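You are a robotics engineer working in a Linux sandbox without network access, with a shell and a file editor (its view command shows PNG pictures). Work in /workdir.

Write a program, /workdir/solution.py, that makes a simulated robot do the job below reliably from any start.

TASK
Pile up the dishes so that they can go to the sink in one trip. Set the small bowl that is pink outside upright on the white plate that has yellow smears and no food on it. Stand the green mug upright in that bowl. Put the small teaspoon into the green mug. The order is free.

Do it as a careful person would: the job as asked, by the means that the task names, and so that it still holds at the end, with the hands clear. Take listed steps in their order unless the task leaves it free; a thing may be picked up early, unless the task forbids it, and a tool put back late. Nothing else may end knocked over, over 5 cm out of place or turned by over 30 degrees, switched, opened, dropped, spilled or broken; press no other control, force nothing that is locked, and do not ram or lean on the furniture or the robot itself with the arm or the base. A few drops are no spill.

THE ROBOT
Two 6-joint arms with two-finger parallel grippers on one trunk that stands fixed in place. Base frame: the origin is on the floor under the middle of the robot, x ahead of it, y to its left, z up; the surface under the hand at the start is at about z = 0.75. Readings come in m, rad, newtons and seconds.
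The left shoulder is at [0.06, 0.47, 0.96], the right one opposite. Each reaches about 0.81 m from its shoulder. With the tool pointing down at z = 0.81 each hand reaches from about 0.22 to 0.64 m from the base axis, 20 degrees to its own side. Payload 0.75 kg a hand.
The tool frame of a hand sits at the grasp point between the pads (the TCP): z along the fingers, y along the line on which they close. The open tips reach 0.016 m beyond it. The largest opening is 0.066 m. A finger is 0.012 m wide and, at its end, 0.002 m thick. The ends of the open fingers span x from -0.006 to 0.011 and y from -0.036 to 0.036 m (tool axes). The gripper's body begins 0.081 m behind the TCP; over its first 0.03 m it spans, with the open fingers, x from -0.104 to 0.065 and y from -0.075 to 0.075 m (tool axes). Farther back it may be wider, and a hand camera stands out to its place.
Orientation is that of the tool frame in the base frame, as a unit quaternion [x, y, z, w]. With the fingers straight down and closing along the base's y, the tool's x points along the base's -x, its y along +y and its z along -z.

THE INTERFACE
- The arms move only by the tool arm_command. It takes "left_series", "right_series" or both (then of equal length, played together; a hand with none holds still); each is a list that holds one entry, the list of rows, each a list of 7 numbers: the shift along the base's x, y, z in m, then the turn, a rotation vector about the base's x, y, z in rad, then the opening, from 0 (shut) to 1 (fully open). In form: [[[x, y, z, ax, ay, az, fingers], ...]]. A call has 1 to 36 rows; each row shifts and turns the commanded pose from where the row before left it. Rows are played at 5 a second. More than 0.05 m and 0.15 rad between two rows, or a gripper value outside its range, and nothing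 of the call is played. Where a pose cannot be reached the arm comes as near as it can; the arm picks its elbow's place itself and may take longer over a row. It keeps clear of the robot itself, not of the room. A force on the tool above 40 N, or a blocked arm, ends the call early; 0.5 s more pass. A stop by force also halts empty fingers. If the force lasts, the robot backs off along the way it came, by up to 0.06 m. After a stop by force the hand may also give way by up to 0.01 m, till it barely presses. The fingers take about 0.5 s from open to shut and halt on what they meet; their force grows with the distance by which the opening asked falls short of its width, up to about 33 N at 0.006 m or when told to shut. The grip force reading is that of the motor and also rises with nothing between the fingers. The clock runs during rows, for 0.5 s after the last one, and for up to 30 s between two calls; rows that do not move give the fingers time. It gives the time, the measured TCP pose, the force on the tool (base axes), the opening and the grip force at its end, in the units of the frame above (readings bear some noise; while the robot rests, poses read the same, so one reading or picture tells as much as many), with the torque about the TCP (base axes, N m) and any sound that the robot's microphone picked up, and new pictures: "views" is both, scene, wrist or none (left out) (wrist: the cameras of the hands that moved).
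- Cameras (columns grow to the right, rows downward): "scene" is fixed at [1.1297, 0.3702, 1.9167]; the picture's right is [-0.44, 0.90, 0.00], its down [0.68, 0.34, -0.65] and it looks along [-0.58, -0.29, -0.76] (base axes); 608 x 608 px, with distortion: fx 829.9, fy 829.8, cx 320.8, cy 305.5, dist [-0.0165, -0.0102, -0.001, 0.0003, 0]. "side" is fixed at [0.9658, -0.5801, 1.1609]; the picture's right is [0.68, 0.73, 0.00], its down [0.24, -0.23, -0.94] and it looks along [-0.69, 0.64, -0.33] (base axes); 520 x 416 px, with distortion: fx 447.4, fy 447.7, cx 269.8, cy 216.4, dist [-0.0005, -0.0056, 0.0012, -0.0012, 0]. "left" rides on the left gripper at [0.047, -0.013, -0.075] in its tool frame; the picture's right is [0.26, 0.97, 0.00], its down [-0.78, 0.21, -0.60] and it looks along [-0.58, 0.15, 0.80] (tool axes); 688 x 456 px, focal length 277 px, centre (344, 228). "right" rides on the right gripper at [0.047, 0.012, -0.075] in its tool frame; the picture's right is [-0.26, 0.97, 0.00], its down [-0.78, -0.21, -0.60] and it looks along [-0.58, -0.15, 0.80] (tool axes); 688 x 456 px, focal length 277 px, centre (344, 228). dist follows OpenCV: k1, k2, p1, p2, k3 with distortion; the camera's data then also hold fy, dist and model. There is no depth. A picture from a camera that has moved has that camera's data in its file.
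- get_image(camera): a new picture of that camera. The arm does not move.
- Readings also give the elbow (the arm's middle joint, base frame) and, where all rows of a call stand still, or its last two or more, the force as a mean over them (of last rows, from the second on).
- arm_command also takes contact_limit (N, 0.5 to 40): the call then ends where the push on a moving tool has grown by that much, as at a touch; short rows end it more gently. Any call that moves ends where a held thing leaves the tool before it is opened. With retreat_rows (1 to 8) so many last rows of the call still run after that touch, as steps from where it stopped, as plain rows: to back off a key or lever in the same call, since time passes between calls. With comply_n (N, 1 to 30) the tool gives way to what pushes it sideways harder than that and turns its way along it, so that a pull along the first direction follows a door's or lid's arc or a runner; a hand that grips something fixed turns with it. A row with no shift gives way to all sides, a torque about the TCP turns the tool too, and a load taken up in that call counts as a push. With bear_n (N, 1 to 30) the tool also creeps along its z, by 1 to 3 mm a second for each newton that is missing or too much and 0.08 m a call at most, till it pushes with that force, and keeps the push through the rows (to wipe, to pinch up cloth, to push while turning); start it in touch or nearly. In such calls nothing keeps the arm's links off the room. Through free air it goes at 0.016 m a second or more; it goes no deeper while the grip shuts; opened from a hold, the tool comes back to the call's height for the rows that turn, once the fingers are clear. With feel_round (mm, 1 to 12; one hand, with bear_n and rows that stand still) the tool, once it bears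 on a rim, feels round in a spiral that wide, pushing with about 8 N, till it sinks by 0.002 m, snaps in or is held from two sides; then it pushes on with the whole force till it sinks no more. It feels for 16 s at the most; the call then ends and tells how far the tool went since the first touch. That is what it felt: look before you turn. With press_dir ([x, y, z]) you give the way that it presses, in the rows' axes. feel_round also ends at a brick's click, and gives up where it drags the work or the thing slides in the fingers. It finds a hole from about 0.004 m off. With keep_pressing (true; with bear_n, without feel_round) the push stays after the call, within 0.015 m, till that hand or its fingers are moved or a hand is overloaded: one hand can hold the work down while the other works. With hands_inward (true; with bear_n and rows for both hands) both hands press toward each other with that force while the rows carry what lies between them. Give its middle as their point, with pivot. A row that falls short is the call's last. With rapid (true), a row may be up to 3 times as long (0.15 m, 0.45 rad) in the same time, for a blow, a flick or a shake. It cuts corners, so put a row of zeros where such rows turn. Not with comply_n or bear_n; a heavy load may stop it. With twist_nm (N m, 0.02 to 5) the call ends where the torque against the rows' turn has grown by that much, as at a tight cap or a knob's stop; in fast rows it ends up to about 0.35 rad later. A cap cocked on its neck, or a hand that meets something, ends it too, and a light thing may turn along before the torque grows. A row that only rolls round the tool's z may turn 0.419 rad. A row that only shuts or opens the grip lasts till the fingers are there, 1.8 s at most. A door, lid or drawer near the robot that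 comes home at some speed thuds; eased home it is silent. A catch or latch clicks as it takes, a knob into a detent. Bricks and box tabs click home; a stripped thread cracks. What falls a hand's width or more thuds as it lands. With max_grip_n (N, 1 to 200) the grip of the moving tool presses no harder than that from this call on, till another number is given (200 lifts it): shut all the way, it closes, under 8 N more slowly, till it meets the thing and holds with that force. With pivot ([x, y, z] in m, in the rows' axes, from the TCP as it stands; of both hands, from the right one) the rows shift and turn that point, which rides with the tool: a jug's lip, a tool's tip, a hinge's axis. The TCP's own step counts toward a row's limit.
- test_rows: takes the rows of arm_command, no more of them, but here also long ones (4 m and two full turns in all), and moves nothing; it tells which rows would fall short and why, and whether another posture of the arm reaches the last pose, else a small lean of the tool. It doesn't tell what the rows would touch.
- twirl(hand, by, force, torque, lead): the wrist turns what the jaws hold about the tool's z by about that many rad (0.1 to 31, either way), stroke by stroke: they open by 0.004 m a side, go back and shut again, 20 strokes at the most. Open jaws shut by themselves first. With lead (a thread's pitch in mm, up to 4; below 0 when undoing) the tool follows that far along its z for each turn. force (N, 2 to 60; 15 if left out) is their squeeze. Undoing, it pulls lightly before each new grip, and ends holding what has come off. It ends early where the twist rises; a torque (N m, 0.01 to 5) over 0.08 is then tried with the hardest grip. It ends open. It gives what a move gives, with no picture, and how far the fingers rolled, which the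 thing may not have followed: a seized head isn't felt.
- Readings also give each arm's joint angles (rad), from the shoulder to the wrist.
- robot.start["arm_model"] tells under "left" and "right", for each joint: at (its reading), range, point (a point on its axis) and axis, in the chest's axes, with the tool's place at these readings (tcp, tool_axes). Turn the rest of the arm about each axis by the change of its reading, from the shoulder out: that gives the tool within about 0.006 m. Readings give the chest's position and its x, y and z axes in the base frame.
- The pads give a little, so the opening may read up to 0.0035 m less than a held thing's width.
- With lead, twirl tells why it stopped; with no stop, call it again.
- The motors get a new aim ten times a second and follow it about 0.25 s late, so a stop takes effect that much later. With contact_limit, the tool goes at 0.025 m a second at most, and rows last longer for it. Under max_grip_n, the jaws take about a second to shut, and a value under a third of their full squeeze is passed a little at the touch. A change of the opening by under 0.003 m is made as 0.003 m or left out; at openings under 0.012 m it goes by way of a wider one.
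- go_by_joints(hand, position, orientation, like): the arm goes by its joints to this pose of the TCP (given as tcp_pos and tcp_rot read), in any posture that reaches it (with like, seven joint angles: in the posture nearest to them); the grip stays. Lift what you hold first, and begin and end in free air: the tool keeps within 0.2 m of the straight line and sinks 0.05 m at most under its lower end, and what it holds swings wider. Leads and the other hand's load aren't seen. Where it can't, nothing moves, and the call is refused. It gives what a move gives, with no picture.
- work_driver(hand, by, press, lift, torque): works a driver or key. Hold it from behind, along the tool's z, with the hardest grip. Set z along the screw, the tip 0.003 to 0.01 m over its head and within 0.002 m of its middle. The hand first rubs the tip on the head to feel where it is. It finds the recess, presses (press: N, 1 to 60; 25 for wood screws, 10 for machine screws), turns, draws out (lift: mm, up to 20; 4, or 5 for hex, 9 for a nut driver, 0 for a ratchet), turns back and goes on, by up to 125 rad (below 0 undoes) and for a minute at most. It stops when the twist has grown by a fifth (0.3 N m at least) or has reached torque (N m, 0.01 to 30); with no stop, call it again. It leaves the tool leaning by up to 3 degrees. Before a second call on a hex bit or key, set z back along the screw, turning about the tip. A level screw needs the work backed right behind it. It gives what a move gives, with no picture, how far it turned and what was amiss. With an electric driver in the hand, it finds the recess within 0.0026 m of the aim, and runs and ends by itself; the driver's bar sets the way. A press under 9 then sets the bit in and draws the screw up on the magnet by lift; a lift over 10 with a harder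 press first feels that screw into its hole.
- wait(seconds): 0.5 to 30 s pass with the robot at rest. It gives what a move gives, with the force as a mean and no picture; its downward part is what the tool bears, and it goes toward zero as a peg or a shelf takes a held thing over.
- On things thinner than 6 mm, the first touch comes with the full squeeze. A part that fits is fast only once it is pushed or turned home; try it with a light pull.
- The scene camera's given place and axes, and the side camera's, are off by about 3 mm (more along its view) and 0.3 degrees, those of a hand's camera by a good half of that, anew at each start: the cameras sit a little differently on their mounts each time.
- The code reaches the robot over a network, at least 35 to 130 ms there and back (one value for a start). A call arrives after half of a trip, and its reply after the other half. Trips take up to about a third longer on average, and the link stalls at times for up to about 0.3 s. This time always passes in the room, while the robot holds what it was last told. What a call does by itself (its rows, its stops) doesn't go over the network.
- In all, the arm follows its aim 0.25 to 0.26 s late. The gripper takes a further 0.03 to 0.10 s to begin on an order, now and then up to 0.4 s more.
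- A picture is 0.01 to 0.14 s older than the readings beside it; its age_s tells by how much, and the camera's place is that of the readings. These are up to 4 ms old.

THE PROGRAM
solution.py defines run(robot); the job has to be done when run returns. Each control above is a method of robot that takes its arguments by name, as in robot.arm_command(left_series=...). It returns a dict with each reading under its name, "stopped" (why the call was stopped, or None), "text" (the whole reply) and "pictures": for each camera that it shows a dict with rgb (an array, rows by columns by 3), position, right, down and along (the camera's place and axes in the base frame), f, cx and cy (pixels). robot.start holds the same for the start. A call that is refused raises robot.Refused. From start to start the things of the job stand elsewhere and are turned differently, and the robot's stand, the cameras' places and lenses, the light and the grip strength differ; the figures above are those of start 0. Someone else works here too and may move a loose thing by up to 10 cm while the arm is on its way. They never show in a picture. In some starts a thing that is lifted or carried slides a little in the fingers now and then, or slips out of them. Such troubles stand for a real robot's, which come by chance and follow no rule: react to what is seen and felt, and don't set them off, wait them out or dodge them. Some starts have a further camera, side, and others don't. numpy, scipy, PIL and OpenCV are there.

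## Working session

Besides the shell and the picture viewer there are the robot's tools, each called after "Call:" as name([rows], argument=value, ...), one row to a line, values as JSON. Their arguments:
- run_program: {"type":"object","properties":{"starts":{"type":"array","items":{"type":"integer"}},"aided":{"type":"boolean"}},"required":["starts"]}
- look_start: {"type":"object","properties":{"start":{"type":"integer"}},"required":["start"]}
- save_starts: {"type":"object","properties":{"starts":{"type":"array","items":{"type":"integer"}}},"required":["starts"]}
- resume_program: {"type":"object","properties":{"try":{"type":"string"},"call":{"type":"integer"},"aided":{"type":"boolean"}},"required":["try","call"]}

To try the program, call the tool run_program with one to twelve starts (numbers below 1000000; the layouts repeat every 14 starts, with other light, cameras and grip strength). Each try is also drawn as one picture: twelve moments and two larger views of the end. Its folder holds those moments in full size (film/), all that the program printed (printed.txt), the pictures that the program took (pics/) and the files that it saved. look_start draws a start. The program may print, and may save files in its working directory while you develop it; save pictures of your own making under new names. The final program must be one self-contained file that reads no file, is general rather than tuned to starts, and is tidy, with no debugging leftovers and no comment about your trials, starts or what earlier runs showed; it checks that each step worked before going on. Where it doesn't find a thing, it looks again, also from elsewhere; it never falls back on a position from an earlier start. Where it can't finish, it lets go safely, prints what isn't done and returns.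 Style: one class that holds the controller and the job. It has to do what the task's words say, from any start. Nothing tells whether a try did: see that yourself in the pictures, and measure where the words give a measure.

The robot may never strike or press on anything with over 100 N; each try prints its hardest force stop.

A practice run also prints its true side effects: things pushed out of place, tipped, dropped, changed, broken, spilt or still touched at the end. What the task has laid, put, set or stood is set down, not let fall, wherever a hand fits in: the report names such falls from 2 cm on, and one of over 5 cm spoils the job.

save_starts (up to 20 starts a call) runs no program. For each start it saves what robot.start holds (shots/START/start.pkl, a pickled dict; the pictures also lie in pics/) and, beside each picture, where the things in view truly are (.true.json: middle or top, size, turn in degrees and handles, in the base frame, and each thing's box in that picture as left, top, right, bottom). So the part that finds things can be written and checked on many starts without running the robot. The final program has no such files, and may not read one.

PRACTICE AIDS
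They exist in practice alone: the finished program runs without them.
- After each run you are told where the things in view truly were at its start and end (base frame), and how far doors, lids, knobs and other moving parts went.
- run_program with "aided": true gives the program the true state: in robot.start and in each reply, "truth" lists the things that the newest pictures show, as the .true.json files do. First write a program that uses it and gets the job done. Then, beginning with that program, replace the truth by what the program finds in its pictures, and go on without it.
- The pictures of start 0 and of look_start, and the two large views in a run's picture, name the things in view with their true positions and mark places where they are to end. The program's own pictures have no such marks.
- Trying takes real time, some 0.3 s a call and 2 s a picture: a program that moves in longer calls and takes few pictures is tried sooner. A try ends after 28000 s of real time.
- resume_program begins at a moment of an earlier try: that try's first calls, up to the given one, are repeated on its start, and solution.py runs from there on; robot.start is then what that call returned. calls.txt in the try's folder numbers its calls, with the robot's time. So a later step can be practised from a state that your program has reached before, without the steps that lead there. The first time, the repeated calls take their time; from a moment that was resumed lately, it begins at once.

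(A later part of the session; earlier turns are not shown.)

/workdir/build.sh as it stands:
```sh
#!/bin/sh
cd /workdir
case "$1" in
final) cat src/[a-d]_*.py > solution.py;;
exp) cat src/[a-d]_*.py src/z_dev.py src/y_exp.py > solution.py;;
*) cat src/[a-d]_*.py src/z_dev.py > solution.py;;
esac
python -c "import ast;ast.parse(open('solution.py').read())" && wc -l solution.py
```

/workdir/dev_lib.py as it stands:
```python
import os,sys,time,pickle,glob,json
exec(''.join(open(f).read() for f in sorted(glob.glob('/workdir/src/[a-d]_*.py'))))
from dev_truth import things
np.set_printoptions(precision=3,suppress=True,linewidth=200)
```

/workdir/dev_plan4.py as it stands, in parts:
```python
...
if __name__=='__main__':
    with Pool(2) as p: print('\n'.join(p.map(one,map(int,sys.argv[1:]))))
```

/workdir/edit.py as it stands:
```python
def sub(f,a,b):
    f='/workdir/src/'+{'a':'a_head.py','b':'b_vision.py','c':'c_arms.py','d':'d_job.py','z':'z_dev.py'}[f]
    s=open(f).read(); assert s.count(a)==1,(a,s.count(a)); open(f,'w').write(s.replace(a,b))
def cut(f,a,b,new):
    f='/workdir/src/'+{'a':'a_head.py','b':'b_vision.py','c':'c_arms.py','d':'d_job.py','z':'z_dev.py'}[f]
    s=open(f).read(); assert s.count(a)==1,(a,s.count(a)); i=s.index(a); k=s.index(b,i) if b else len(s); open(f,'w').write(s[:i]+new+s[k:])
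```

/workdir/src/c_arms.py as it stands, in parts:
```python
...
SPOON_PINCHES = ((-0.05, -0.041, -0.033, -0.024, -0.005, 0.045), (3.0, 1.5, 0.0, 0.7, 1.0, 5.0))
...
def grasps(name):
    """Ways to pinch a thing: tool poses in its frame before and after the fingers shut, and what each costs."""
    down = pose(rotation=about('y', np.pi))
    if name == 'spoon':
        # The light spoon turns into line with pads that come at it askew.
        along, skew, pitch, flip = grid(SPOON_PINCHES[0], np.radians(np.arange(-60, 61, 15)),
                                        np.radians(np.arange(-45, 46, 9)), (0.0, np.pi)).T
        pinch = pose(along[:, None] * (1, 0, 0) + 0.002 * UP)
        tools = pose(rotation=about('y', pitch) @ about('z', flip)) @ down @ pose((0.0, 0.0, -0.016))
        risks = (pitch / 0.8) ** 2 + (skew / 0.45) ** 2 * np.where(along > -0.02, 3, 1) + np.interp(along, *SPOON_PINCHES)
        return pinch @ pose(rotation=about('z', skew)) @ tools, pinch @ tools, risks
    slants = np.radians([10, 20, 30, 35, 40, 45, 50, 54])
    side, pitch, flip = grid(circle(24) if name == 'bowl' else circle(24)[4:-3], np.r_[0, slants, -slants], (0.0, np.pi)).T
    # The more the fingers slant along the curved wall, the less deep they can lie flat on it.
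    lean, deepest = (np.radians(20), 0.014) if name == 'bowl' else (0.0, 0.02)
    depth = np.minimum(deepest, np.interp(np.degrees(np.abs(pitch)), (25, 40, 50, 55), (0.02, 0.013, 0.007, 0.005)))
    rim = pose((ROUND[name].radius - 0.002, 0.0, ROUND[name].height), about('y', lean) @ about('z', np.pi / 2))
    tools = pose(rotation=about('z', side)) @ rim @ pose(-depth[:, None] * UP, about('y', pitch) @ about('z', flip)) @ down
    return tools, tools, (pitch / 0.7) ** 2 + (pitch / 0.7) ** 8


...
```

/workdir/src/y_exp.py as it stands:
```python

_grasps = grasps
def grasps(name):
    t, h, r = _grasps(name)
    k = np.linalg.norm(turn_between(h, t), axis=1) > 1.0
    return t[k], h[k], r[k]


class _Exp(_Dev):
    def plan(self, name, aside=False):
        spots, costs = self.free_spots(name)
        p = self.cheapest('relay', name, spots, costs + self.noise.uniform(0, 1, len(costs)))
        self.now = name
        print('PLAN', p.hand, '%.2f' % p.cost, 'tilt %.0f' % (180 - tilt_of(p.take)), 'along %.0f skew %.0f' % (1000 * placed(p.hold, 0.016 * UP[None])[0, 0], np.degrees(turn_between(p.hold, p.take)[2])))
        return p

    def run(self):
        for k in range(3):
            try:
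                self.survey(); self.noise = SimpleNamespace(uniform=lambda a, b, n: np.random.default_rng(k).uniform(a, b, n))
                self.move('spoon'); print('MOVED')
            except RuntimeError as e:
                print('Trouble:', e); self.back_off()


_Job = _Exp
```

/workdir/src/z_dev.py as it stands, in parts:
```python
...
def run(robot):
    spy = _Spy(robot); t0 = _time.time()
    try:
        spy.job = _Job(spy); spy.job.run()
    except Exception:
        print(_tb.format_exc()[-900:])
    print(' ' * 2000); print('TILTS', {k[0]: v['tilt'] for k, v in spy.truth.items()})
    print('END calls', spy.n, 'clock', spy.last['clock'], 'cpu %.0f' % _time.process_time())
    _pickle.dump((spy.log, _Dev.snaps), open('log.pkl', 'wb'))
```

```bash
cd /workdir && for s in 1 7 10 12; do echo == $s; grep -E 'PLAN|Trouble|STOPPED|SLIDE|MOVED|s\*' runs/029_start$s/printed.txt | sed -E 's/ e\[[^]]*\] r\[[^]]*\]//' | awk '/s\*/{if(p)next;p=1} /PLAN/{p=0} {print}' | cut -c1-110; done
```

```text
== 1
PLAN right 3.15 tilt 18 along -33 skew -60
21 30s look r S:bmp W:bmp g0.0011 s* (0.586 -0.252 0.777 t3)[-3 11 -1 T94]
MOVED
PLAN right 2.99 tilt 18 along -33 skew -60
Trouble: the fingers did not shut on the spoon as they should
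PLAN right 3.15 tilt 18 along -33 skew -60
78 109s look r S:bmp W: g0.0013 s* (0.511 -0.238 0.769 t4)[2 11 0 T91]
MOVED
== 7
PLAN right 3.05 tilt 18 along -33 skew -60
20 30s look r S:bmp W: g0.0015 s* (0.547 -0.175 0.769 t1)[-2 1 -4 T91]
MOVED
PLAN right 2.92 tilt 9 along -33 skew -60
54 73s look r S:bmp W: g0.0015 s* (0.507 -0.149 0.774 t5)[-0 -10 2 T92]
MOVED
PLAN right 2.89 tilt 18 along -33 skew 60
88 118s look r S:bmp W: g0.0013 s* (0.547 -0.160 0.773 t2)[8 9 -4 T87]
MOVED
== 10
PLAN right 19.15 tilt 0 along -50 skew 60
6 STOPPED stopped in row 14 (right hand): the force on the tool passed its limit
7 STOPPED stopped in row 7 (right hand): the force on the tool passed its limit 
8 STOPPED stopped in row 10 (right hand): the force on the tool passed its limit
9 STOPPED stopped in row 8 (right hand): the force on the tool passed its limit 
10 STOPPED stopped in row 10 (right hand): the force on the tool passed its limit
11 STOPPED stopped in row 8 (right hand): the force on the tool passed its limit 
12 STOPPED stopped in row 11 (right hand): the force on the tool passed its limit
13 STOPPED stopped in row 13 (right hand): the force on the tool passed its limit
Trouble: the right arm is held up
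16 STOPPED stopped in row 12 (right hand): the force on the tool passed its limit
PLAN right 19.13 tilt 0 along -50 skew 60
39 83s look r S:bmp W: g0.0067 s* (0.579 -0.267 0.774 t4)[-15 -8 7 T86]
40 SLIDE spoon [-20. -15.  42.] g0.0011 T93 z0.816
41 STOPPED stopped in row 14 (right hand): the held thing left the tool; the comm
41 SLIDE spoon [-14.  19.  -5.] g0.0000 T18 z0.757
Trouble: the right arm was stopped: stopped in row 14 (right hand): the held thing left the tool; the commande
PLAN right 9.30 tilt 45 along -24 skew 60
PLAN right 9.64 tilt 45 along -24 skew 60
PLAN right 12.64 tilt 27 along -5 skew 60
85 156s look r S:mp W:m g0.0017 s* (0.518 -0.110 0.769 t9)[-6 4 -2 T81]
86 SLIDE spoon [10.  4.  4.] g0.0017 T90 z0.777
MOVED
== 12
PLAN right 19.95 tilt 45 along 45 skew 60
20 36s look r S:bmp W: g0.0079 s* (0.660 -0.164 0.772 t4)[9 12 -7 T92]
MOVED
PLAN right 2.75 tilt 0 along -33 skew -60
54 85s look r S:bmp W: g0.0078 s* (0.528 -0.297 0.773 t2)[-15 -3 -4 T15]
55 STOPPED stopped in row 7 (right hand): the held thing left the tool; the comma
55 SLIDE spoon [ 26. -29.  42.] g0.0000 T0 z0.757
Trouble: the right arm was stopped: stopped in row 7 (right hand): the held thing left the tool; the commanded
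PLAN right 3.06 tilt 9 along -33 skew 60
77 118s look r S:bmp W: g0.0014 s* (0.502 -0.279 0.765 t3)[-9 -4 -4 T86]
MOVED
```

```bash
cd /workdir && cat > /tmp/e1.py <<'EOF'
import sys; sys.path.insert(0,'/workdir')
from edit import *
sub('c', '''        risks = (pitch / 0.8) ** 2 + (skew / 0.45) ** 2 * np.where(along > -0.02, 3, 1) + np.interp(along, *SPOON_PINCHES)
''', '''        risks = ((pitch / 0.8) ** 2 + (skew / 0.45) ** 2 * np.where(along > -0.02, 3, 1) + (skew / 0.88) ** 10
                 + np.interp(along, *SPOON_PINCHES))
''')
sub('z', "print(' ' * 2000)", "print('\\n' * 3)")
EOF
python /tmp/e1.py && ./build.sh && grep -n "print('.n' \* 3)" src/z_dev.py | head -2; sed -i "s/print('\\\\n' \* 3)/print(' ' * 2600)/" src/z_dev.py; ./build.sh; grep -n "TILTS" src/z_dev.py
```

```text
1668 solution.py
115:    print('\n' * 3); print('TILTS', {k[0]: v['tilt'] for k, v in spy.truth.items()})
1668 solution.py
115:    print(' ' * 2600); print('TILTS', {k[0]: v['tilt'] for k, v in spy.truth.items()})
```

Call:
run_program(starts=[119,120,121,122,123,124,125,126,127,128,129,130], aided=true)

```text
start 119: the program ran to its end; ended at 188 s after 125 calls; force stops 0; side effects: none; picture: runs/030_start119/film.png
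truly, at the start (base frame, m): small bowl middle [0.257, 0.155, 0.781], turned 170.0 degrees; curry plate middle [0.286, -0.118, 0.764], turned -103.0 degrees; mug middle [0.519, 0.141, 0.797], turned 76.0 degrees; teaspoon middle [0.576, -0.16, 0.757], turned -46.0 degrees; tumbler middle [0.53, 0.345, 0.796], turned -90.0 degrees; toothpick holder middle [0.279, -0.311, 0.764], turned -46.0 degrees; holder cap middle [0.255, -0.334, 0.764], turned -49.0 degrees; mug middle [0.665, 0.325, 0.797], turned 110.0 degrees
truly, at the end (base frame, m): small bowl middle [0.286, -0.118, 0.786], turned 172.0 degrees; curry plate middle [0.286, -0.118, 0.764], turned -103.0 degrees; mug middle [0.292, -0.111, 0.821], turned 46.0 degrees; teaspoon middle [0.254, -0.133, 0.844], turned 57.0 degrees; jug lid middle [0.482, -0.552, 0.97], turned 28.0 degrees; water jug middle [0.46, -0.564, 0.859], turned 28.0 degrees; holder cap middle [0.255, -0.334, 0.764], turned -49.0 degrees; toothpick holder middle [0.279, -0.311, 0.764], turned -46.0 degrees; yoghurt plate middle [0.296, -0.655, 0.764], turned -15.0 degrees; jug lid middle [0.551, -0.72, 0.997], turned 2.0 degrees; tumbler middle [0.53, 0.345, 0.796], turned -90.0 degrees
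                                                                                                                                                                                                                                                                                                                                                                                                                                                                                                                                                                                                                                                                                                                                                                                                                                                                                                                                                                                                                                                                                                                                                                                                                                                                                                                                                                                                                                                                                                                                                                                                                                                                                                                                                                                                                                                                                                                                                                                                                                                                                                                                                                                                                                                                                                                                                                                                                                                                                                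                          
TILTS {'b': 0, 'p': 0, 'm': 5, 's': 71}
END calls 125 clock 187.6 cpu 17

start 120: the program ran to its end; ended at 232 s after 156 calls; force stops 0; side effects: none; picture: runs/030_start120/film.png
truly, at the start (base frame, m): small bowl middle [0.278, 0.146, 0.781], turned 94.0 degrees; curry plate middle [0.34, -0.224, 0.764], turned -120.0 degrees; mug middle [0.648, -0.099, 0.797], turned -139.0 degrees; teaspoon middle [0.621, -0.366, 0.757], turned -177.0 degrees; tumbler middle [0.53, 0.245, 0.796], turned -90.0 degrees; bread crumb middle [0.61, 0.1, 0.752], turned -90.0 degrees; toothpick holder middle [0.278, -0.411, 0.764], turned -46.0 degrees; holder cap middle [0.254, -0.434, 0.764], turned -49.0 degrees; mug middle [0.665, 0.225, 0.797], turned 110.0 degrees
truly, at the end (base frame, m): small bowl middle [0.34, -0.215, 0.786], turned 78.0 degrees; curry plate middle [0.34, -0.224, 0.764], turned -120.0 degrees; mug middle [0.339, -0.222, 0.822], turned -87.0 degrees; teaspoon middle [0.349, -0.214, 0.842], turned 130.0 degrees; jug lid middle [0.482, -0.652, 0.97], turned 28.0 degrees; holder cap middle [0.254, -0.434, 0.764], turned -49.0 degrees; toothpick holder middle [0.278, -0.411, 0.764], turned -46.0 degrees; water jug middle [0.46, -0.664, 0.859], turned 28.0 degrees; yoghurt plate middle [0.296, -0.755, 0.764], turned -15.0 degrees
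                                                                                                                                                                                                                                                                                                                                                                                                                                                                                                                                                                                                                                                                                                                                                                                                                                                                                                                                                                                                                                                                                                                                                                                                                                                                                                                                                                                                                                                                                                                                                                                                                                                                                                                                                                                                                                                                                                                                                                                                                                                                                                                                                                                                                                                                                                                                                                                                                                                                                                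                          
TILTS {'b': 0, 'p': 0, 'm': 6, 's': 61}
END calls 156 clock 232.3 cpu 24

start 121: the program ran to its end; ended at 587 s after 429 calls; force stops 97, the hardest at 40 N; side effects: none; picture: runs/030_start121/film.png
truly, at the start (base frame, m): small bowl middle [0.328, 0.2, 0.781], turned -44.0 degrees; curry plate middle [0.303, -0.177, 0.764], turned -85.0 degrees; mug middle [0.566, 0.007, 0.797], turned 92.0 degrees; teaspoon middle [0.56, -0.215, 0.757], turned 66.0 degrees; toothpick holder middle [0.279, -0.361, 0.764], turned -46.0 degrees; tumbler middle [0.53, 0.295, 0.796], turned -90.0 degrees; holder cap middle [0.255, -0.384, 0.764], turned -49.0 degrees; mug middle [0.665, 0.275, 0.797], turned 110.0 degrees
truly, at the end (base frame, m): small bowl middle [0.295, -0.188, 0.786], turned -28.0 degrees; curry plate middle [0.303, -0.177, 0.764], turned -85.0 degrees; mug middle [0.291, -0.182, 0.821], turned 115.0 degrees; teaspoon middle [0.306, -0.211, 0.845], turned 136.0 degrees; jug lid middle [0.482, -0.602, 0.97], turned 28.0 degrees; holder cap middle [0.255, -0.384, 0.764], turned -49.0 degrees; toothpick holder middle [0.279, -0.361, 0.764], turned -46.0 degrees; water jug middle [0.46, -0.614, 0.859], turned 28.0 degrees; yoghurt plate middle [0.296, -0.705, 0.764], turned -15.0 degrees; jug lid middle [0.551, -0.77, 0.997], turned 2.0 degrees
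                                                                                                                                                                                                                                                                                                                                                                                                                                                                                                                                                                                                                                                                                                                                                                                                                                                                                                                                                                                                                                                                                                                                                                                                                                                                                                                                                                                                                                                                                                                                                                                                                                                                                                                                                                                                                                                                                                                                                                                                                                                                                                                                                                                                                                                                                                                                                                                                                                                                                                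                          
TILTS {'b': 0, 'p': 0, 'm': 6, 's': 67}
END calls 429 clock 586.6 cpu 46

start 122: the program ran to its end; ended at 160 s after 111 calls; force stops 0; side effects: none; picture: runs/030_start122/film.png
truly, at the start (base frame, m): small bowl middle [0.278, -0.033, 0.781], turned 32.0 degrees; curry plate middle [0.342, -0.304, 0.764], turned 53.0 degrees; mug middle [0.524, -0.231, 0.797], turned -90.0 degrees; teaspoon middle [0.616, -0.245, 0.757], turned 98.0 degrees; toothpick holder middle [0.279, -0.511, 0.764], turned -46.0 degrees; holder cap middle [0.255, -0.534, 0.764], turned -49.0 degrees; tumbler middle [0.53, 0.145, 0.796], turned -90.0 degrees; jug lid middle [0.482, -0.752, 0.97], turned 28.0 degrees
truly, at the end (base frame, m): small bowl middle [0.344, -0.3, 0.786], turned -2.0 degrees; curry plate middle [0.342, -0.304, 0.764], turned 53.0 degrees; mug middle [0.345, -0.311, 0.821], turned -84.0 degrees; teaspoon middle [0.33, -0.269, 0.843], turned -28.0 degrees; toothpick holder middle [0.279, -0.511, 0.764], turned -46.0 degrees; holder cap middle [0.255, -0.534, 0.764], turned -49.0 degrees; jug lid middle [0.482, -0.752, 0.97], turned 28.0 degrees; water jug middle [0.46, -0.764, 0.859], turned 28.0 degrees
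                                                                                                                                                                                                                                                                                                                                                                                                                                                                                                                                                                                                                                                                                                                                                                                                                                                                                                                                                                                                                                                                                                                                                                                                                                                                                                                                                                                                                                                                                                                                                                                                                                                                                                                                                                                                                                                                                                                                                                                                                                                                                                                                                                                                                                                                                                                                                                                                                                                                                                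                         
TILTS {'b': 0, 'p': 0, 'm': 7, 's': 105}
END calls 111 clock 160.4 cpu 18

start 123: the program ran to its end; ended at 176 s after 111 calls; force stops 0; side effects: none; picture: runs/030_start123/film.png
truly, at the start (base frame, m): small bowl middle [0.422, 0.145, 0.781], turned 34.0 degrees; curry plate middle [0.301, -0.099, 0.764], turned 79.0 degrees; mug middle [0.643, 0.088, 0.797], turned -134.0 degrees; teaspoon middle [0.529, -0.125, 0.757], turned 50.0 degrees; toothpick holder middle [0.279, -0.261, 0.764], turned -46.0 degrees; holder cap middle [0.255, -0.284, 0.764], turned -49.0 degrees; tumbler middle [0.53, 0.395, 0.796], turned -90.0 degrees; jug lid middle [0.482, -0.502, 0.97], turned 28.0 degrees; mug middle [0.665, 0.375, 0.797], turned 110.0 degrees; water jug middle [0.46, -0.514, 0.859], turned 28.0 degrees
truly, at the end (base frame, m): small bowl middle [0.299, -0.1, 0.786], turned 31.0 degrees; curry plate middle [0.301, -0.099, 0.764], turned 79.0 degrees; mug middle [0.289, -0.102, 0.82], turned -170.0 degrees; teaspoon middle [0.325, -0.096, 0.838], turned -179.0 degrees; jug lid middle [0.482, -0.502, 0.97], turned 28.0 degrees; water jug middle [0.46, -0.514, 0.859], turned 28.0 degrees; yoghurt plate middle [0.296, -0.605, 0.764], turned -15.0 degrees; jug lid middle [0.551, -0.67, 0.997], turned 2.0 degrees; holder cap middle [0.255, -0.284, 0.764], turned -49.0 degrees; toothpick holder middle [0.279, -0.261, 0.764], turned -46.0 degrees; water jug middle [0.529, -0.671, 0.869], turned 2.0 degrees; tumbler middle [0.53, 0.395, 0.796], turned -90.0 degrees
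                                                                                                                                                                                                                                                                                                                                                                                                                                                                                                                                                                                                                                                                                                                                                                                                                                                                                                                                                                                                                                                                                                                                                                                                                                                                                                                                                                                                                                                                                                                                                                                                                                                                                                                                                                                                                                                                                                                                                                                                                                                                                                                                                                                                                                                                                                                                                                                                                                                                                                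                          
TILTS {'b': 0, 'p': 0, 'm': 5, 's': 59}
END calls 111 clock 175.5 cpu 17

start 124: the program ran to its end; ended at 176 s after 109 calls; force stops 0; side effects: none; picture: runs/030_start124/film.png
truly, at the start (base frame, m): small bowl middle [0.432, 0.154, 0.781], turned 103.0 degrees; curry plate middle [0.291, -0.086, 0.764], turned -72.0 degrees; mug middle [0.517, -0.064, 0.797], turned -84.0 degrees; teaspoon middle [0.653, -0.121, 0.757], turned -19.0 degrees; toothpick holder middle [0.279, -0.311, 0.764], turned -46.0 degrees; holder cap middle [0.254, -0.334, 0.764], turned -49.0 degrees; tumbler middle [0.53, 0.345, 0.796], turned -90.0 degrees; bread crumb middle [0.61, 0.2, 0.752], turned -90.0 degrees
truly, at the end (base frame, m): small bowl middle [0.292, -0.085, 0.786], turned 78.0 degrees; curry plate middle [0.291, -0.086, 0.764], turned -72.0 degrees; mug middle [0.294, -0.094, 0.821], turned -76.0 degrees; teaspoon middle [0.285, -0.053, 0.846], turned -82.0 degrees; jug lid middle [0.482, -0.552, 0.97], turned 28.0 degrees; water jug middle [0.46, -0.564, 0.859], turned 28.0 degrees; holder cap middle [0.254, -0.334, 0.764], turned -49.0 degrees; toothpick holder middle [0.279, -0.311, 0.764], turned -46.0 degrees; yoghurt plate middle [0.296, -0.655, 0.764], turned -15.0 degrees; jug lid middle [0.551, -0.72, 0.997], turned 2.0 degrees; tumbler middle [0.53, 0.345, 0.796], turned -90.0 degrees
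                                                                                                                                                                                                                                                                                                                                                                                                                                                                                                                                                                                                                                                                                                                                                                                                                                                                                                                                                                                                                                                                                                                                                                                                                                                                                                                                                                                                                                                                                                                                                                                                                                                                                                                                                                                                                                                                                                                                                                                                                                                                                                                                                                                                                                                                                                                                                                                                                                                                                                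                          
TILTS {'b': 0, 'p': 0, 'm': 2, 's': 87}
END calls 109 clock 175.8 cpu 17

start 125: the program ran to its end; ended at 252 s after 167 calls; force stops 0; side effects: none; picture: runs/030_start125/film.png
truly, at the start (base frame, m): small bowl middle [0.342, 0.226, 0.781], turned 90.0 degrees; curry plate middle [0.335, -0.065, 0.764], turned -178.0 degrees; mug middle [0.58, 0.105, 0.797], turned -122.0 degrees; teaspoon middle [0.625, -0.204, 0.757], turned -177.0 degrees; toothpick holder middle [0.279, -0.311, 0.764], turned -46.0 degrees; holder cap middle [0.254, -0.334, 0.764], turned -49.0 degrees; tumbler middle [0.53, 0.345, 0.796], turned -90.0 degrees
truly, at the end (base frame, m): small bowl middle [0.34, -0.067, 0.786], turned 60.0 degrees; curry plate middle [0.335, -0.065, 0.764], turned -178.0 degrees; mug middle [0.332, -0.07, 0.821], turned -159.0 degrees; teaspoon middle [0.363, -0.066, 0.845], turned 164.0 degrees; jug lid middle [0.482, -0.552, 0.97], turned 28.0 degrees; water jug middle [0.46, -0.564, 0.859], turned 28.0 degrees; holder cap middle [0.254, -0.334, 0.764], turned -49.0 degrees; toothpick holder middle [0.279, -0.311, 0.764], turned -46.0 degrees; yoghurt plate middle [0.296, -0.655, 0.764], turned -15.0 degrees; jug lid middle [0.551, -0.72, 0.997], turned 2.0 degrees; tumbler middle [0.53, 0.345, 0.796], turned -90.0 degrees
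                                                                                                                                                                                                                                                                                                                                                                                                                                                                                                                                                                                                                                                                                                                                                                                                                                                                                                                                                                                                                                                                                                                                                                                                                                                                                                                                                                                                                                                                                                                                                                                                                                                                                                                                                                                                                                                                                                                                                                                                                                                                                                                                                                                                                                                                                                                                                                                                                                                                                                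                          
TILTS {'b': 0, 'p': 0, 'm': 9, 's': 71}
END calls 167 clock 251.7 cpu 25

start 126: the program ran to its end; ended at 232 s after 149 calls; force stops 0; side effects: none; picture: runs/030_start126/film.png
truly, at the start (base frame, m): small bowl middle [0.427, 0.224, 0.781], turned -115.0 degrees; curry plate middle [0.292, -0.047, 0.764], turned 93.0 degrees; mug middle [0.492, 0.008, 0.797], turned -168.0 degrees; teaspoon middle [0.644, -0.107, 0.757], turned -123.0 degrees; tumbler middle [0.53, 0.395, 0.796], turned -90.0 degrees; toothpick holder middle [0.279, -0.261, 0.764], turned -46.0 degrees; holder cap middle [0.255, -0.284, 0.764], turned -49.0 degrees; bread crumb middle [0.61, 0.25, 0.752], turned -90.0 degrees; mug middle [0.665, 0.375, 0.797], turned 110.0 degrees
truly, at the end (base frame, m): small bowl middle [0.301, -0.049, 0.786], turned -144.0 degrees; curry plate middle [0.292, -0.047, 0.764], turned 93.0 degrees; mug middle [0.294, -0.044, 0.822], turned 161.0 degrees; teaspoon middle [0.325, -0.055, 0.843], turned 148.0 degrees; jug lid middle [0.482, -0.502, 0.97], turned 28.0 degrees; water jug middle [0.46, -0.514, 0.859], turned 28.0 degrees; yoghurt plate middle [0.296, -0.605, 0.764], turned -15.0 degrees; jug lid middle [0.551, -0.67, 0.997], turned 2.0 degrees; holder cap middle [0.255, -0.284, 0.764], turned -49.0 degrees; toothpick holder middle [0.279, -0.261, 0.764], turned -46.0 degrees; tumbler middle [0.53, 0.395, 0.796], turned -90.0 degrees; water jug middle [0.529, -0.671, 0.869], turned 2.0 degrees
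                                                                                                                                                                                                                                                                                                                                                                                                                                                                                                                                                                                                                                                                                                                                                                                                                                                                                                                                                                                                                                                                                                                                                                                                                                                                                                                                                                                                                                                                                                                                                                                                                                                                                                                                                                                                                                                                                                                                                                                                                                                                                                                                                                                                                                                                                                                                                                                                                                                                                                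                          
TILTS {'b': 0, 'p': 0, 'm': 6, 's': 65}
END calls 149 clock 231.9 cpu 22

start 127: the program ran to its end; ended at 406 s after 262 calls; force stops 17, the hardest at 40 N; side effects: none; picture: runs/030_start127/film.png
truly, at the start (base frame, m): small bowl middle [0.316, 0.138, 0.781], turned -136.0 degrees; curry plate middle [0.348, -0.159, 0.764], turned -64.0 degrees; mug middle [0.606, -0.073, 0.797], turned -130.0 degrees; teaspoon middle [0.613, -0.237, 0.757], turned -27.0 degrees; tumbler middle [0.53, 0.295, 0.796], turned -90.0 degrees; toothpick holder middle [0.279, -0.361, 0.764], turned -46.0 degrees; holder cap middle [0.255, -0.384, 0.764], turned -49.0 degrees; mug middle [0.665, 0.275, 0.797], turned 110.0 degrees
truly, at the end (base frame, m): small bowl middle [0.352, -0.153, 0.786], turned 170.0 degrees; curry plate middle [0.348, -0.159, 0.764], turned -64.0 degrees; mug middle [0.359, -0.158, 0.821], turned -54.0 degrees; teaspoon middle [0.33, -0.139, 0.844], turned -4.0 degrees; jug lid middle [0.482, -0.602, 0.97], turned 28.0 degrees; holder cap middle [0.255, -0.384, 0.764], turned -49.0 degrees; toothpick holder middle [0.279, -0.361, 0.764], turned -46.0 degrees; water jug middle [0.46, -0.614, 0.859], turned 28.0 degrees; yoghurt plate middle [0.296, -0.705, 0.764], turned -15.0 degrees; jug lid middle [0.551, -0.77, 0.997], turned 2.0 degrees
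                                                                                                                                                                                                                                                                                                                                                                                                                                                                                                                                                                                                                                                                                                                                                                                                                                                                                                                                                                                                                                                                                                                                                                                                                                                                                                                                                                                                                                                                                                                                                                                                                                                                                                                                                                                                                                                                                                                                                                                                                                                                                                                                                                                                                                                                                                                                                                                                                                                                                                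                         
TILTS {'b': 0, 'p': 0, 'm': 7, 's': 105}
END calls 262 clock 405.9 cpu 31

start 128: the program ran to its end; ended at 230 s after 168 calls; force stops 0; side effects: none; picture: runs/030_start128/film.png
truly, at the start (base frame, m): small bowl middle [0.35, 0.037, 0.781], turned 40.0 degrees; curry plate middle [0.296, -0.202, 0.764], turned 100.0 degrees; mug middle [0.467, 0.056, 0.797], turned 86.0 degrees; teaspoon middle [0.617, -0.111, 0.757], turned -156.0 degrees; toothpick holder middle [0.229, -0.361, 0.764], turned -46.0 degrees; tumbler middle [0.48, 0.295, 0.796], turned -90.0 degrees; holder cap middle [0.204, -0.384, 0.764], turned -49.0 degrees; jug lid middle [0.432, -0.602, 0.97], turned 28.0 degrees; chicken scrap middle [0.58, -0.432, 0.765], turned -117.0 degrees; chicken bone middle [0.595, -0.439, 0.766], turned -142.0 degrees; chicken scrap middle [0.601, -0.459, 0.767], turned -70.0 degrees; flatbread piece middle [0.615, -0.442, 0.758]; chicken scrap middle [0.622, -0.445, 0.765], turned -105.0 degrees; water jug middle [0.41, -0.614, 0.859], turned 28.0 degrees; bread plate middle [0.625, -0.455, 0.764], turned -80.0 degrees; mug middle [0.615, 0.275, 0.797], turned 110.0 degrees
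truly, at the end (base frame, m): small bowl middle [0.305, -0.201, 0.786], turned 25.0 degrees; curry plate middle [0.296, -0.202, 0.764], turned 100.0 degrees; mug middle [0.308, -0.191, 0.821], turned 77.0 degrees; teaspoon middle [0.311, -0.223, 0.84], turned 112.0 degrees; jug lid middle [0.432, -0.602, 0.97], turned 28.0 degrees; water jug middle [0.41, -0.614, 0.859], turned 28.0 degrees; holder cap middle [0.204, -0.384, 0.764], turned -49.0 degrees; toothpick holder middle [0.229, -0.361, 0.764], turned -46.0 degrees; jug lid middle [0.501, -0.77, 0.997], turned 2.0 degrees; yoghurt plate middle [0.246, -0.705, 0.764], turned -15.0 degrees; tumbler middle [0.48, 0.295, 0.796], turned -90.0 degrees
                                                                                                                                                                                                                                                                                                                                                                                                                                                                                                                                                                                                                                                                                                                                                                                                                                                                                                                                                                                                                                                                                                                                                                                                                                                                                                                                                                                                                                                                                                                                                                                                                                                                                                                                                   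                                                                                                                                                                                                                                                                                                                                                                                                                                                                                                                                                                                                                                                                                                                                                                       
TILTS {'b': 0, 'p': 0, 'm': 7, 's': 64}
END calls 168 clock 230.2 cpu 23

start 129: the program ran to its end; ended at 237 s after 157 calls; force stops 1, the hardest at 40 N; side effects: none; picture: runs/030_start129/film.png
truly, at the start (base frame, m): small bowl middle [0.277, 0.179, 0.781], turned -153.0 degrees; curry plate middle [0.366, -0.136, 0.764], turned 12.0 degrees; mug middle [0.504, 0.168, 0.797], turned 166.0 degrees; teaspoon middle [0.636, -0.207, 0.757], turned -174.0 degrees; toothpick holder middle [0.279, -0.311, 0.764], turned -46.0 degrees; holder cap middle [0.255, -0.334, 0.764], turned -49.0 degrees
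truly, at the end (base frame, m): small bowl middle [0.372, -0.136, 0.786], turned -136.0 degrees; curry plate middle [0.366, -0.136, 0.764], turned 12.0 degrees; mug middle [0.374, -0.127, 0.822], turned 72.0 degrees; teaspoon middle [0.371, -0.153, 0.84], turned 116.0 degrees; jug lid middle [0.482, -0.552, 0.97], turned 28.0 degrees; water jug middle [0.46, -0.564, 0.859], turned 28.0 degrees; holder cap middle [0.255, -0.334, 0.764], turned -49.0 degrees; toothpick holder middle [0.279, -0.311, 0.764], turned -46.0 degrees; yoghurt plate middle [0.296, -0.655, 0.764], turned -15.0 degrees; jug lid middle [0.551, -0.72, 0.997], turned 2.0 degrees; tumbler middle [0.53, 0.345, 0.796], turned -90.0 degrees
                                                                                                                                                                                                                                                                                                                                                                                                                                                                                                                                                                                                                                                                                                                                                                                                                                                                                                                                                                                                                                                                                                                                                                                                                                                                                                                                                                                                                                                                                                                                                                                                                                                                                                                                                  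                                                                                                                                                                                                                                                                                                                                                                                                                                                                                                                                                                                                                                                                                                                                                                        
TILTS {'b': 0, 'p': 0, 'm': 5, 's': 61}
END calls 157 clock 236.9 cpu 22

start 130: the program ran to its end; ended at 220 s after 147 calls; force stops 0; side effects: none; picture: runs/030_start130/film.png
truly, at the start (base frame, m): small bowl middle [0.412, 0.218, 0.781], turned 51.0 degrees; curry plate middle [0.35, -0.026, 0.764], turned 2.0 degrees; mug middle [0.589, 0.112, 0.797], turned -91.0 degrees; teaspoon middle [0.541, -0.087, 0.757], turned -175.0 degrees; toothpick holder middle [0.279, -0.261, 0.764], turned -46.0 degrees; holder cap middle [0.255, -0.284, 0.764], turned -49.0 degrees; tumbler middle [0.53, 0.395, 0.796], turned -90.0 degrees; mug middle [0.665, 0.375, 0.797], turned 110.0 degrees; jug lid middle [0.482, -0.502, 0.97], turned 28.0 degrees
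truly, at the end (base frame, m): small bowl middle [0.355, -0.025, 0.786], turned 23.0 degrees; curry plate middle [0.35, -0.026, 0.764], turned 2.0 degrees; mug middle [0.354, -0.034, 0.821], turned -94.0 degrees; teaspoon middle [0.341, -0.002, 0.84], turned -40.0 degrees; jug lid middle [0.482, -0.502, 0.97], turned 28.0 degrees; water jug middle [0.46, -0.514, 0.859], turned 28.0 degrees; yoghurt plate middle [0.296, -0.605, 0.764], turned -15.0 degrees; jug lid middle [0.551, -0.67, 0.997], turned 2.0 degrees; holder cap middle [0.255, -0.284, 0.764], turned -49.0 degrees; toothpick holder middle [0.279, -0.261, 0.764], turned -46.0 degrees; tumbler middle [0.53, 0.395, 0.796], turned -90.0 degrees; water jug middle [0.529, -0.671, 0.869], turned 2.0 degrees
                                                                                                                                                                                                                                                                                                                                                                                                                                                                                                                                                                                                                                                                                                                                                                                                                                                                                                                                                                                                                                                                                                                                                                                                                                                                                                                                                                                                                                                                                                                                                                                                                                                                                        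                                                                                                                                                                                                                                                                                                                                                                                                                                                                                                                                                                                                                                                                                                                                                                                                                                  
TILTS {'b': 0, 'p': 0, 'm': 4, 's': 61}
END calls 147 clock 220.0 cpu 23
```

```bash
cd /workdir; for s in 121 127; do echo == $s; grep -E 'PLAN|Trouble|STOPPED|SLIDE|SURVEY' runs/030_start$s/printed.txt | sed -E 's/ p \([^)]*\)(\[[^]]*\])?//; s/0\.([0-9]{3})/.\1/g' | awk '/STOPPED/{n++; if(n==1)f=$1; l=$1; next} {if(n)print "  stops",n,f"-"l; n=0; print}' | cut -c1-130; done
```

```text
== 121
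3 7s SURVEY m (.573 -.009 .750 t0)[5 3 0 T0] b (.335 .202 .750 t0)[7 2 0 T0] s (.569 -.209 .750 t0)[9 6 0 T0]
PLAN bowl left 0.41 direct elbow 2.27 tilt 22 22 
36 53s SURVEY m (.573 -.009 .750 t0)[5 3 0 T0] b (.308 -.178 .755 t0)[7 4 0 T0] s (.569 -.209 .750 t0)[9 6 0 T0]
PLAN mug right 2.99 direct elbow 1.00 tilt 40 40 
PLAN mug left 8.49 direct elbow 0.79 tilt 45 45 
  stops 10 57-70
Trouble: the left arm is held up
  stops 4 75-78
95 133s SURVEY m (.651 .045 .750 t0)[6 3 0 T0] b (.308 -.178 .755 t0)[7 4 0 T0] s (.569 -.210 .750 t0)[9 5 0 T0]
PLAN mug left 6.98 direct elbow 0.84 tilt 45 45 
  stops 9 108-117
Trouble: the left arm is held up
  stops 15 122-139
140 SLIDE mug [-5.  3. 11.] g.0049 T12 z.812
151 206s SURVEY m (.655 .033 .750 t0)[4 3 0 T0] b (.308 -.177 .755 t0)[7 5 0 T0] s (.569 -.209 .750 t0)[9 6 0 T0]
PLAN mug left 10.40 direct elbow 0.82 tilt 50 50 
  stops 10 165-178
Trouble: the left arm is held up
  stops 6 181-190
206 277s SURVEY m (.657 .031 .750 t0)[7 3 0 T0] b (.308 -.178 .755 t0)[7 4 0 T0] s (.569 -.210 .750 t0)[9 5 0 T0]
PLAN mug left 10.59 direct elbow 0.81 tilt 50 50 
  stops 11 220-234
Trouble: the left arm is held up
  stops 8 239-246
251 339s SURVEY m (.651 .039 .750 t0)[10 4 0 T0] b (.309 -.178 .755 t0)[8 4 0 T0] s (.569 -.209 .750 t0)[9 6 0 T0]
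PLAN mug left 8.16 direct elbow 0.79 tilt 45 45 
  stops 3 264-266
Trouble: the left arm is held up
  stops 2 284-285
287 388s SURVEY m (.648 .038 .750 t0)[13 6 0 T0] b (.308 -.177 .755 t0)[7 5 0 T0] s (.569 -.210 .750 t0)[9 5 0 T0]
PLAN mug left 7.14 direct elbow 0.83 tilt 45 45 
  stops 11 301-315
Trouble: the left arm is held up
  stops 8 320-327
331 451s SURVEY m (.629 .044 .750 t0)[14 7 0 T0] b (.308 -.177 .755 t0)[7 5 0 T0] s (.569 -.209 .750 t0)[9 6 0 T0]
PLAN mug left 4.94 direct elbow 0.98 tilt 45 45 
347 SLIDE mug [-7.  3. 15.] g.0046 T16 z.900
Trouble: the mug cannot be carried to its place
386 520s SURVEY m (.295 -.202 .775 t10)[14 4 -2 T6] b (.304 -.185 .755 t0)[9 3 -0 T0] s (.569 -.209 .750 t0)[9 6 0 T0]
PLAN spoon right 0.87 direct elbow 1.48 tilt 18 54 along -33 skew 0
425 578s SURVEY m (.297 -.197 .774 t8)[14 7 -2 T6] b (.304 -.185 .755 t0)[9 3 -0 T0]
== 127
3 8s SURVEY m (.611 -.056 .750 t0)[17 31 0 T0] b (.308 .140 .750 t0)[-8 2 0 T0]
PLAN bowl right 0.09 direct elbow 1.11 tilt 20 20 
19 SLIDE bowl [ -6. -13.  -0.] g.0096 T2 z.854
35 55s SURVEY m (.611 -.056 .750 t0)[17 31 0 T0] b (.342 -.155 .755 t0)[-9 1 -0 T0]
PLAN mug right 2.92 direct elbow 1.01 tilt 40 40 
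  stops 1 49-49
Trouble: the right arm was stopped: stopped in row 25 (right hand): the arm was blocked; the commanded pose is now the measured on
  stops 1 53-53
Trouble: the right arm was stopped: stopped in row 25 (right hand): the arm was blocked; the commanded pose is now the measured on
57 132s SURVEY m (.611 -.056 .750 t0)[-7 2 0 T0] b (.342 -.155 .755 t0)[-9 1 -0 T0]
PLAN mug right 3.79 direct elbow 0.95 tilt 40 40 
73 SLIDE mug [-6. -4.  5.] g.0048 T4 z.803
91 174s SURVEY m (.609 -.050 .750 t0)[-10 3 0 T0] b (.341 -.155 .755 t0)[-10 1 -0 T0]
PLAN mug right 2.91 direct elbow 1.00 tilt 40 40 
105 SLIDE mug [ 3. -7. 21.] g.0036 T8 z.810
  stops 8 108-118
133 228s SURVEY m (.608 -.051 .750 t0)[-12 5 0 T0] b (.342 -.155 .755 t0)[-9 1 -0 T0]
PLAN mug right 2.93 direct elbow 1.00 tilt 40 40 
  stops 8 149-156
Trouble: the right arm is held up
  stops 1 161-161
176 288s SURVEY m (.609 -.048 .750 t0)[-12 5 0 T0] b (.342 -.155 .755 t0)[-9 1 -0 T0] s (.606 -.235 .750 t0)[-7 2 0 T0]
PLAN mug right 3.02 direct elbow 0.99 tilt 40 40 
194 SLIDE mug [ 4.  8. -2.] g.0065 T5 z.902
216 340s SURVEY m (.339 -.137 .774 t7)[-17 -3 -2 T7] b (.342 -.152 .755 t0)[-10 1 0 T0] s (.607 -.234 .750 t0)[-6 3 0 T0]
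PLAN spoon right 0.65 direct elbow 1.05 tilt 18 54 along -33 skew 0
239 SLIDE spoon [ 4.  9. -7.] g.0014 T100 z.999
258 396s SURVEY m (.341 -.139 .773 t7)[-10 -2 -2 T7] b (.343 -.152 .755 t0)[-9 1 0 T0]
```

```bash
cd /workdir && cat dev_log.py; python dev_log.py 030_start121 104 126 | cut -c1-150; echo; python dev_log.py 030_start121 260 268 | cut -c1-150;  echo; python dev_log.py 030_start127 40 56 | cut -c1-150; echo; python dev_log.py 030_start127 143 162 | cut -c1-150
```

```text
from dev_lib import *
R=glob.glob(f'/workdir/runs/{sys.argv[1]}*')[0]; log,snaps=pickle.load(open(R+'/log.pkl','rb'))
a,b=int(sys.argv[2]),int(sys.argv[3])
for n,name,kw,rep in log:
    if a<=n<=b and name!='get_image' and 'clock' in rep:
        h='left' if 'left_series' in kw else 'right'
        q=np.array(rep[h+'_joint angles'])[[0,1,3,4,5,6]]
        rows=np.array(kw[h+'_series'][0]) if h+'_series' in kw else np.zeros((1,7))
        print(n,h[0],len(rows),'d',np.round(rows[:,:3].sum(0)*1000).astype(int),'q',np.round(q,2),'p',np.round(rep[h+'_tcp_pos'],3),'F',np.round(rep[h+'_contact_force']).astype(int),'g%.4f'%rep[h+'_finger_gap'],(rep['stopped'] or '')[:18])
106 l 5 d [0 0 0] q [ 0.63  1.02  0.84  0.39  0.57 -0.52] p [0.609 0.022 0.839] F [-16  12   5] g0.0074 
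107 l 6 d [ 3 -2 54] q [ 0.63  1.01  0.81  0.35  0.63 -0.48] p [0.607 0.023 0.845] F [ 19 -14 -12] g0.0074 
108 l 4 d [ 0  0 16] q [ 0.63  1.01  0.82  0.36  0.62 -0.48] p [0.606 0.024 0.843] F [ 1 -1  0] g0.0074 stopped in row 3 (
109 l 4 d [ 6 -3 53] q [ 0.63  1.01  0.82  0.34  0.63 -0.47] p [0.607 0.025 0.844] F [ 10  -7 -18] g0.0074 
110 l 4 d [ 1 -3 20] q [ 0.63  1.01  0.81  0.35  0.62 -0.48] p [0.608 0.024 0.846] F [-2  1  0] g0.0074 stopped in row 3 (
111 l 4 d [ 4 -3 49] q [ 0.63  1.01  0.82  0.35  0.63 -0.47] p [0.607 0.024 0.845] F [-1  0  0] g0.0074 stopped in row 4 (
112 l 4 d [ 5 -4 51] q [ 0.63  1.01  0.82  0.35  0.63 -0.47] p [0.607 0.024 0.845] F [0 0 0] g0.0074 stopped in row 3 (
113 l 4 d [ 5 -3 51] q [ 0.63  1.01  0.82  0.36  0.62 -0.48] p [0.607 0.023 0.846] F [14 -9 -1] g0.0074 stopped in row 4 (
114 l 4 d [ 5 -2 50] q [ 0.63  1.01  0.81  0.35  0.63 -0.48] p [0.608 0.023 0.848] F [-1  0  0] g0.0074 stopped in row 4 (
115 l 4 d [ 5 -2 48] q [ 0.63  1.01  0.82  0.35  0.63 -0.48] p [0.607 0.024 0.846] F [-1  0 -1] g0.0073 stopped in row 4 (
116 l 4 d [ 5 -3 50] q [ 0.63  1.01  0.82  0.36  0.62 -0.48] p [0.607 0.023 0.847] F [ 13 -10   0] g0.0073 stopped in row 4 (
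117 l 4 d [ 5 -2 49] q [ 0.63  1.01  0.82  0.35  0.62 -0.48] p [0.608 0.024 0.848] F [-2  0 -1] g0.0073 stopped in row 4 (
118 l 2 d [0 0 0] q [ 0.63  1.01  0.82  0.35  0.62 -0.48] p [0.608 0.024 0.848] F [-3  2 -2] g0.0073 
119 l 5 d [ 4 -1 65] q [ 0.63  1.    0.78  0.32  0.69 -0.43] p [0.607 0.025 0.858] F [ 11  -8 -18] g0.0073 
122 l 7 d [ -2  -2 -16] q [ 0.63  1.    0.79  0.33  0.69 -0.43] p [0.605 0.026 0.852] F [-20  14  -4] g0.0073 stopped in row 2 (
123 l 7 d [ 5 -4 25] q [ 0.62  1.    0.82  0.35  0.66 -0.45] p [0.604 0.028 0.844] F [-21  14  -3] g0.0073 stopped in row 4 (
124 l 6 d [ 4 -8 32] q [ 0.63  1.    0.84  0.36  0.64 -0.47] p [0.602 0.025 0.841] F [-24  16  -3] g0.0073 stopped in row 4 (
125 l 5 d [ 7 -4 35] q [ 0.62  1.    0.86  0.38  0.61 -0.49] p [0.601 0.027 0.839] F [-26  19   0] g0.0073 stopped in row 4 (
126 l 5 d [ 8 -5 38] q [ 0.62  1.    0.87  0.38  0.6  -0.5 ] p [0.603 0.027 0.839] F [-19  13  -2] g0.0072 stopped in row 4 (

260 l 2 d [-1  1 -6] q [ 0.65  1.04  0.79  0.29  0.57 -0.38] p [0.609 0.011 0.842] F [ 4 -4  6] g0.0420 
263 l 5 d [0 0 0] q [ 0.65  1.04  0.79  0.29  0.57 -0.38] p [0.611 0.014 0.841] F [-22  16   5] g0.0072 
264 l 6 d [-29  27  82] q [ 0.65  0.92  0.99  0.32  0.55 -0.4 ] p [0.588 0.03  0.845] F [-22  16   0] g0.0072 stopped in row 5 (
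265 l 4 d [-5 10 84] q [ 0.65  0.91  1.01  0.3   0.55 -0.4 ] p [0.586 0.035 0.844] F [-20  15   0] g0.0069 stopped in row 4 (
266 l 5 d [-4  4 86] q [ 0.65  0.9   1.02  0.32  0.55 -0.4 ] p [0.583 0.034 0.846] F [-19  14  -3] g0.0068 stopped in row 5 (
267 l 2 d [0 0 0] q [ 0.65  0.9   1.02  0.32  0.55 -0.4 ] p [0.584 0.034 0.847] F [-18  12  -2] g0.0068 
268 l 5 d [ 4 -1 62] q [ 0.65  0.87  0.96  0.28  0.63 -0.36] p [0.587 0.032 0.879] F [  1  -1 -14] g0.0068 

40 r 34 d [-8  1  8] q [0.55 1.14 0.19 0.34 1.27 2.66] p [ 0.615 -0.056  0.945] F [ 1 -1 -7] g0.0420 
41 r 33 d [-30 -15 -36] q [0.53 1.22 0.02 0.42 1.42 0.49] p [ 0.599 -0.061  0.942] F [-1  1  4] g0.0420 
44 r 27 d [1 1 3] q [0.53 1.22 0.02 0.42 1.43 0.49] p [ 0.599 -0.062  0.939] F [2 2 4] g0.0420 
45 r 27 d [-10  10 -22] q [0.54 1.25 0.02 0.43 1.41 0.04] p [ 0.594 -0.052  0.926] F [4 1 6] g0.0420 
46 r 26 d [ -8  11 -25] q [ 0.57  1.25  0.03  0.4   1.42 -0.48] p [ 0.583 -0.042  0.922] F [6 4 5] g0.0420 
47 r 25 d [ -1   0 -25] q [ 0.57  1.25  0.03  0.39  1.42 -0.48] p [ 0.583 -0.041  0.92 ] F [5 4 4] g0.0420 
48 r 25 d [  0   0 -23] q [ 0.6   1.25  0.03  0.33  1.38 -0.5 ] p [ 0.585 -0.034  0.919] F [5 2 4] g0.0420 
49 r 25 d [  1 -13 -23] q [ 0.6   1.26  0.04  0.33  1.38 -0.5 ] p [ 0.585 -0.034  0.908] F [-18 -13  -9] g0.0420 stopped in row 25 
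50 r 2 d [0 0 0] q [ 0.6   1.25  0.04  0.33  1.38 -0.5 ] p [ 0.586 -0.034  0.914] F [14 10  3] g0.0420 
51 r 5 d [0 0 0] q [ 0.6   1.25  0.04  0.33  1.38 -0.5 ] p [ 0.586 -0.034  0.912] F [-8 -6 -4] g0.0648 
52 r 26 d [  10 -111  120] q [ 0.55  1.08  0.18  0.3   1.43 -0.44] p [ 0.596 -0.077  0.966] F [ 2  0 -7] g0.0648 
53 r 25 d [-349 -327   68] q [0.31 0.73 0.03 0.05 2.21 0.14] p [ 0.52  -0.314  1.163] F [10  3 10] g0.0648 stopped in row 25 
54 r 2 d [0 0 0] q [0.31 0.73 0.03 0.05 2.21 0.14] p [ 0.52  -0.314  1.163] F [9 2 8] g0.0648 
55 r 5 d [0 0 0] q [0.31 0.73 0.03 0.05 2.21 0.14] p [ 0.52  -0.314  1.163] F [7 2 8] g0.0648 
56 r 36 d [-272 -158  -63] q [-0.02 -0.57  1.93  0.    1.76 -0.02] p [ 0.246 -0.473  1.107] F [9 2 9] g0.0648 

144 r 5 d [0 0 0] q [ 0.58  0.92  1.    0.61  0.68 -0.85] p [ 0.578 -0.043  0.842] F [-5 -4  4] g0.0070 
145 r 5 d [ 3  2 52] q [ 0.58  0.91  0.97  0.56  0.74 -0.79] p [ 0.576 -0.045  0.851] F [ -4  -3 -13] g0.0055 
146 r 3 d [ 0  1 14] q [ 0.58  0.88  0.98  0.58  0.72 -0.8 ] p [ 0.58  -0.042  0.869] F [26 15 -8] g0.0055 
149 r 24 d [-32 -14   9] q [ 0.59  1.    0.68  0.41  1.01 -0.63] p [ 0.579 -0.038  0.872] F [-33 -20  -4] g0.0055 stopped in row 21 
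150 r 30 d [-266 -128   74] q [ 0.6   1.    0.7   0.42  1.   -0.64] p [ 0.577 -0.036  0.872] F [-30 -20  -5] g0.0055 stopped in row 4 (
151 r 29 d [-264 -129   74] q [ 0.6   0.99  0.7   0.43  1.   -0.65] p [ 0.577 -0.036  0.875] F [-30 -19  -5] g0.0055 stopped in row 4 (
152 r 29 d [-264 -130   70] q [ 0.6   0.98  0.72  0.43  0.99 -0.65] p [ 0.576 -0.037  0.876] F [-30 -20  -3] g0.0055 stopped in row 5 (
153 r 29 d [-263 -129   69] q [ 0.59  0.96  0.74  0.44  0.98 -0.67] p [ 0.573 -0.039  0.876] F [-29 -20  -4] g0.0055 stopped in row 5 (
154 r 28 d [-260 -127   68] q [ 0.6   0.95  0.77  0.44  0.98 -0.68] p [ 0.57  -0.039  0.876] F [-28 -19  -4] g0.0055 stopped in row 5 (
155 r 27 d [-256 -127   70] q [ 0.59  0.95  0.78  0.44  0.97 -0.69] p [ 0.571 -0.042  0.874] F [-21 -14  -4] g0.0055 stopped in row 4 (
156 r 27 d [-258 -124   72] q [ 0.6   0.94  0.8   0.45  0.96 -0.71] p [ 0.568 -0.04   0.877] F [-18 -12  -4] g0.0055 stopped in row 4 (
157 r 2 d [0 0 0] q [ 0.6   0.94  0.8   0.45  0.96 -0.7 ] p [ 0.567 -0.04   0.876] F [-28 -18  -3] g0.0055 
158 r 6 d [ 0  3 62] q [ 0.6   0.93  0.71  0.43  1.05 -0.65] p [ 0.568 -0.038  0.907] F [ -4  -2 -12] g0.0055 
161 r 7 d [ 21  -6 -61] q [ 0.59  0.92  0.73  0.44  1.04 -0.66] p [ 0.569 -0.039  0.905] F [-8 -5 -2] g0.0055 stopped in row 3 (
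162 r 6 d [ 19  -2 -28] q [ 0.58  0.99  0.69  0.45  1.   -0.7 ] p [ 0.583 -0.041  0.879] F [-26 -16  -2] g0.0055 
```

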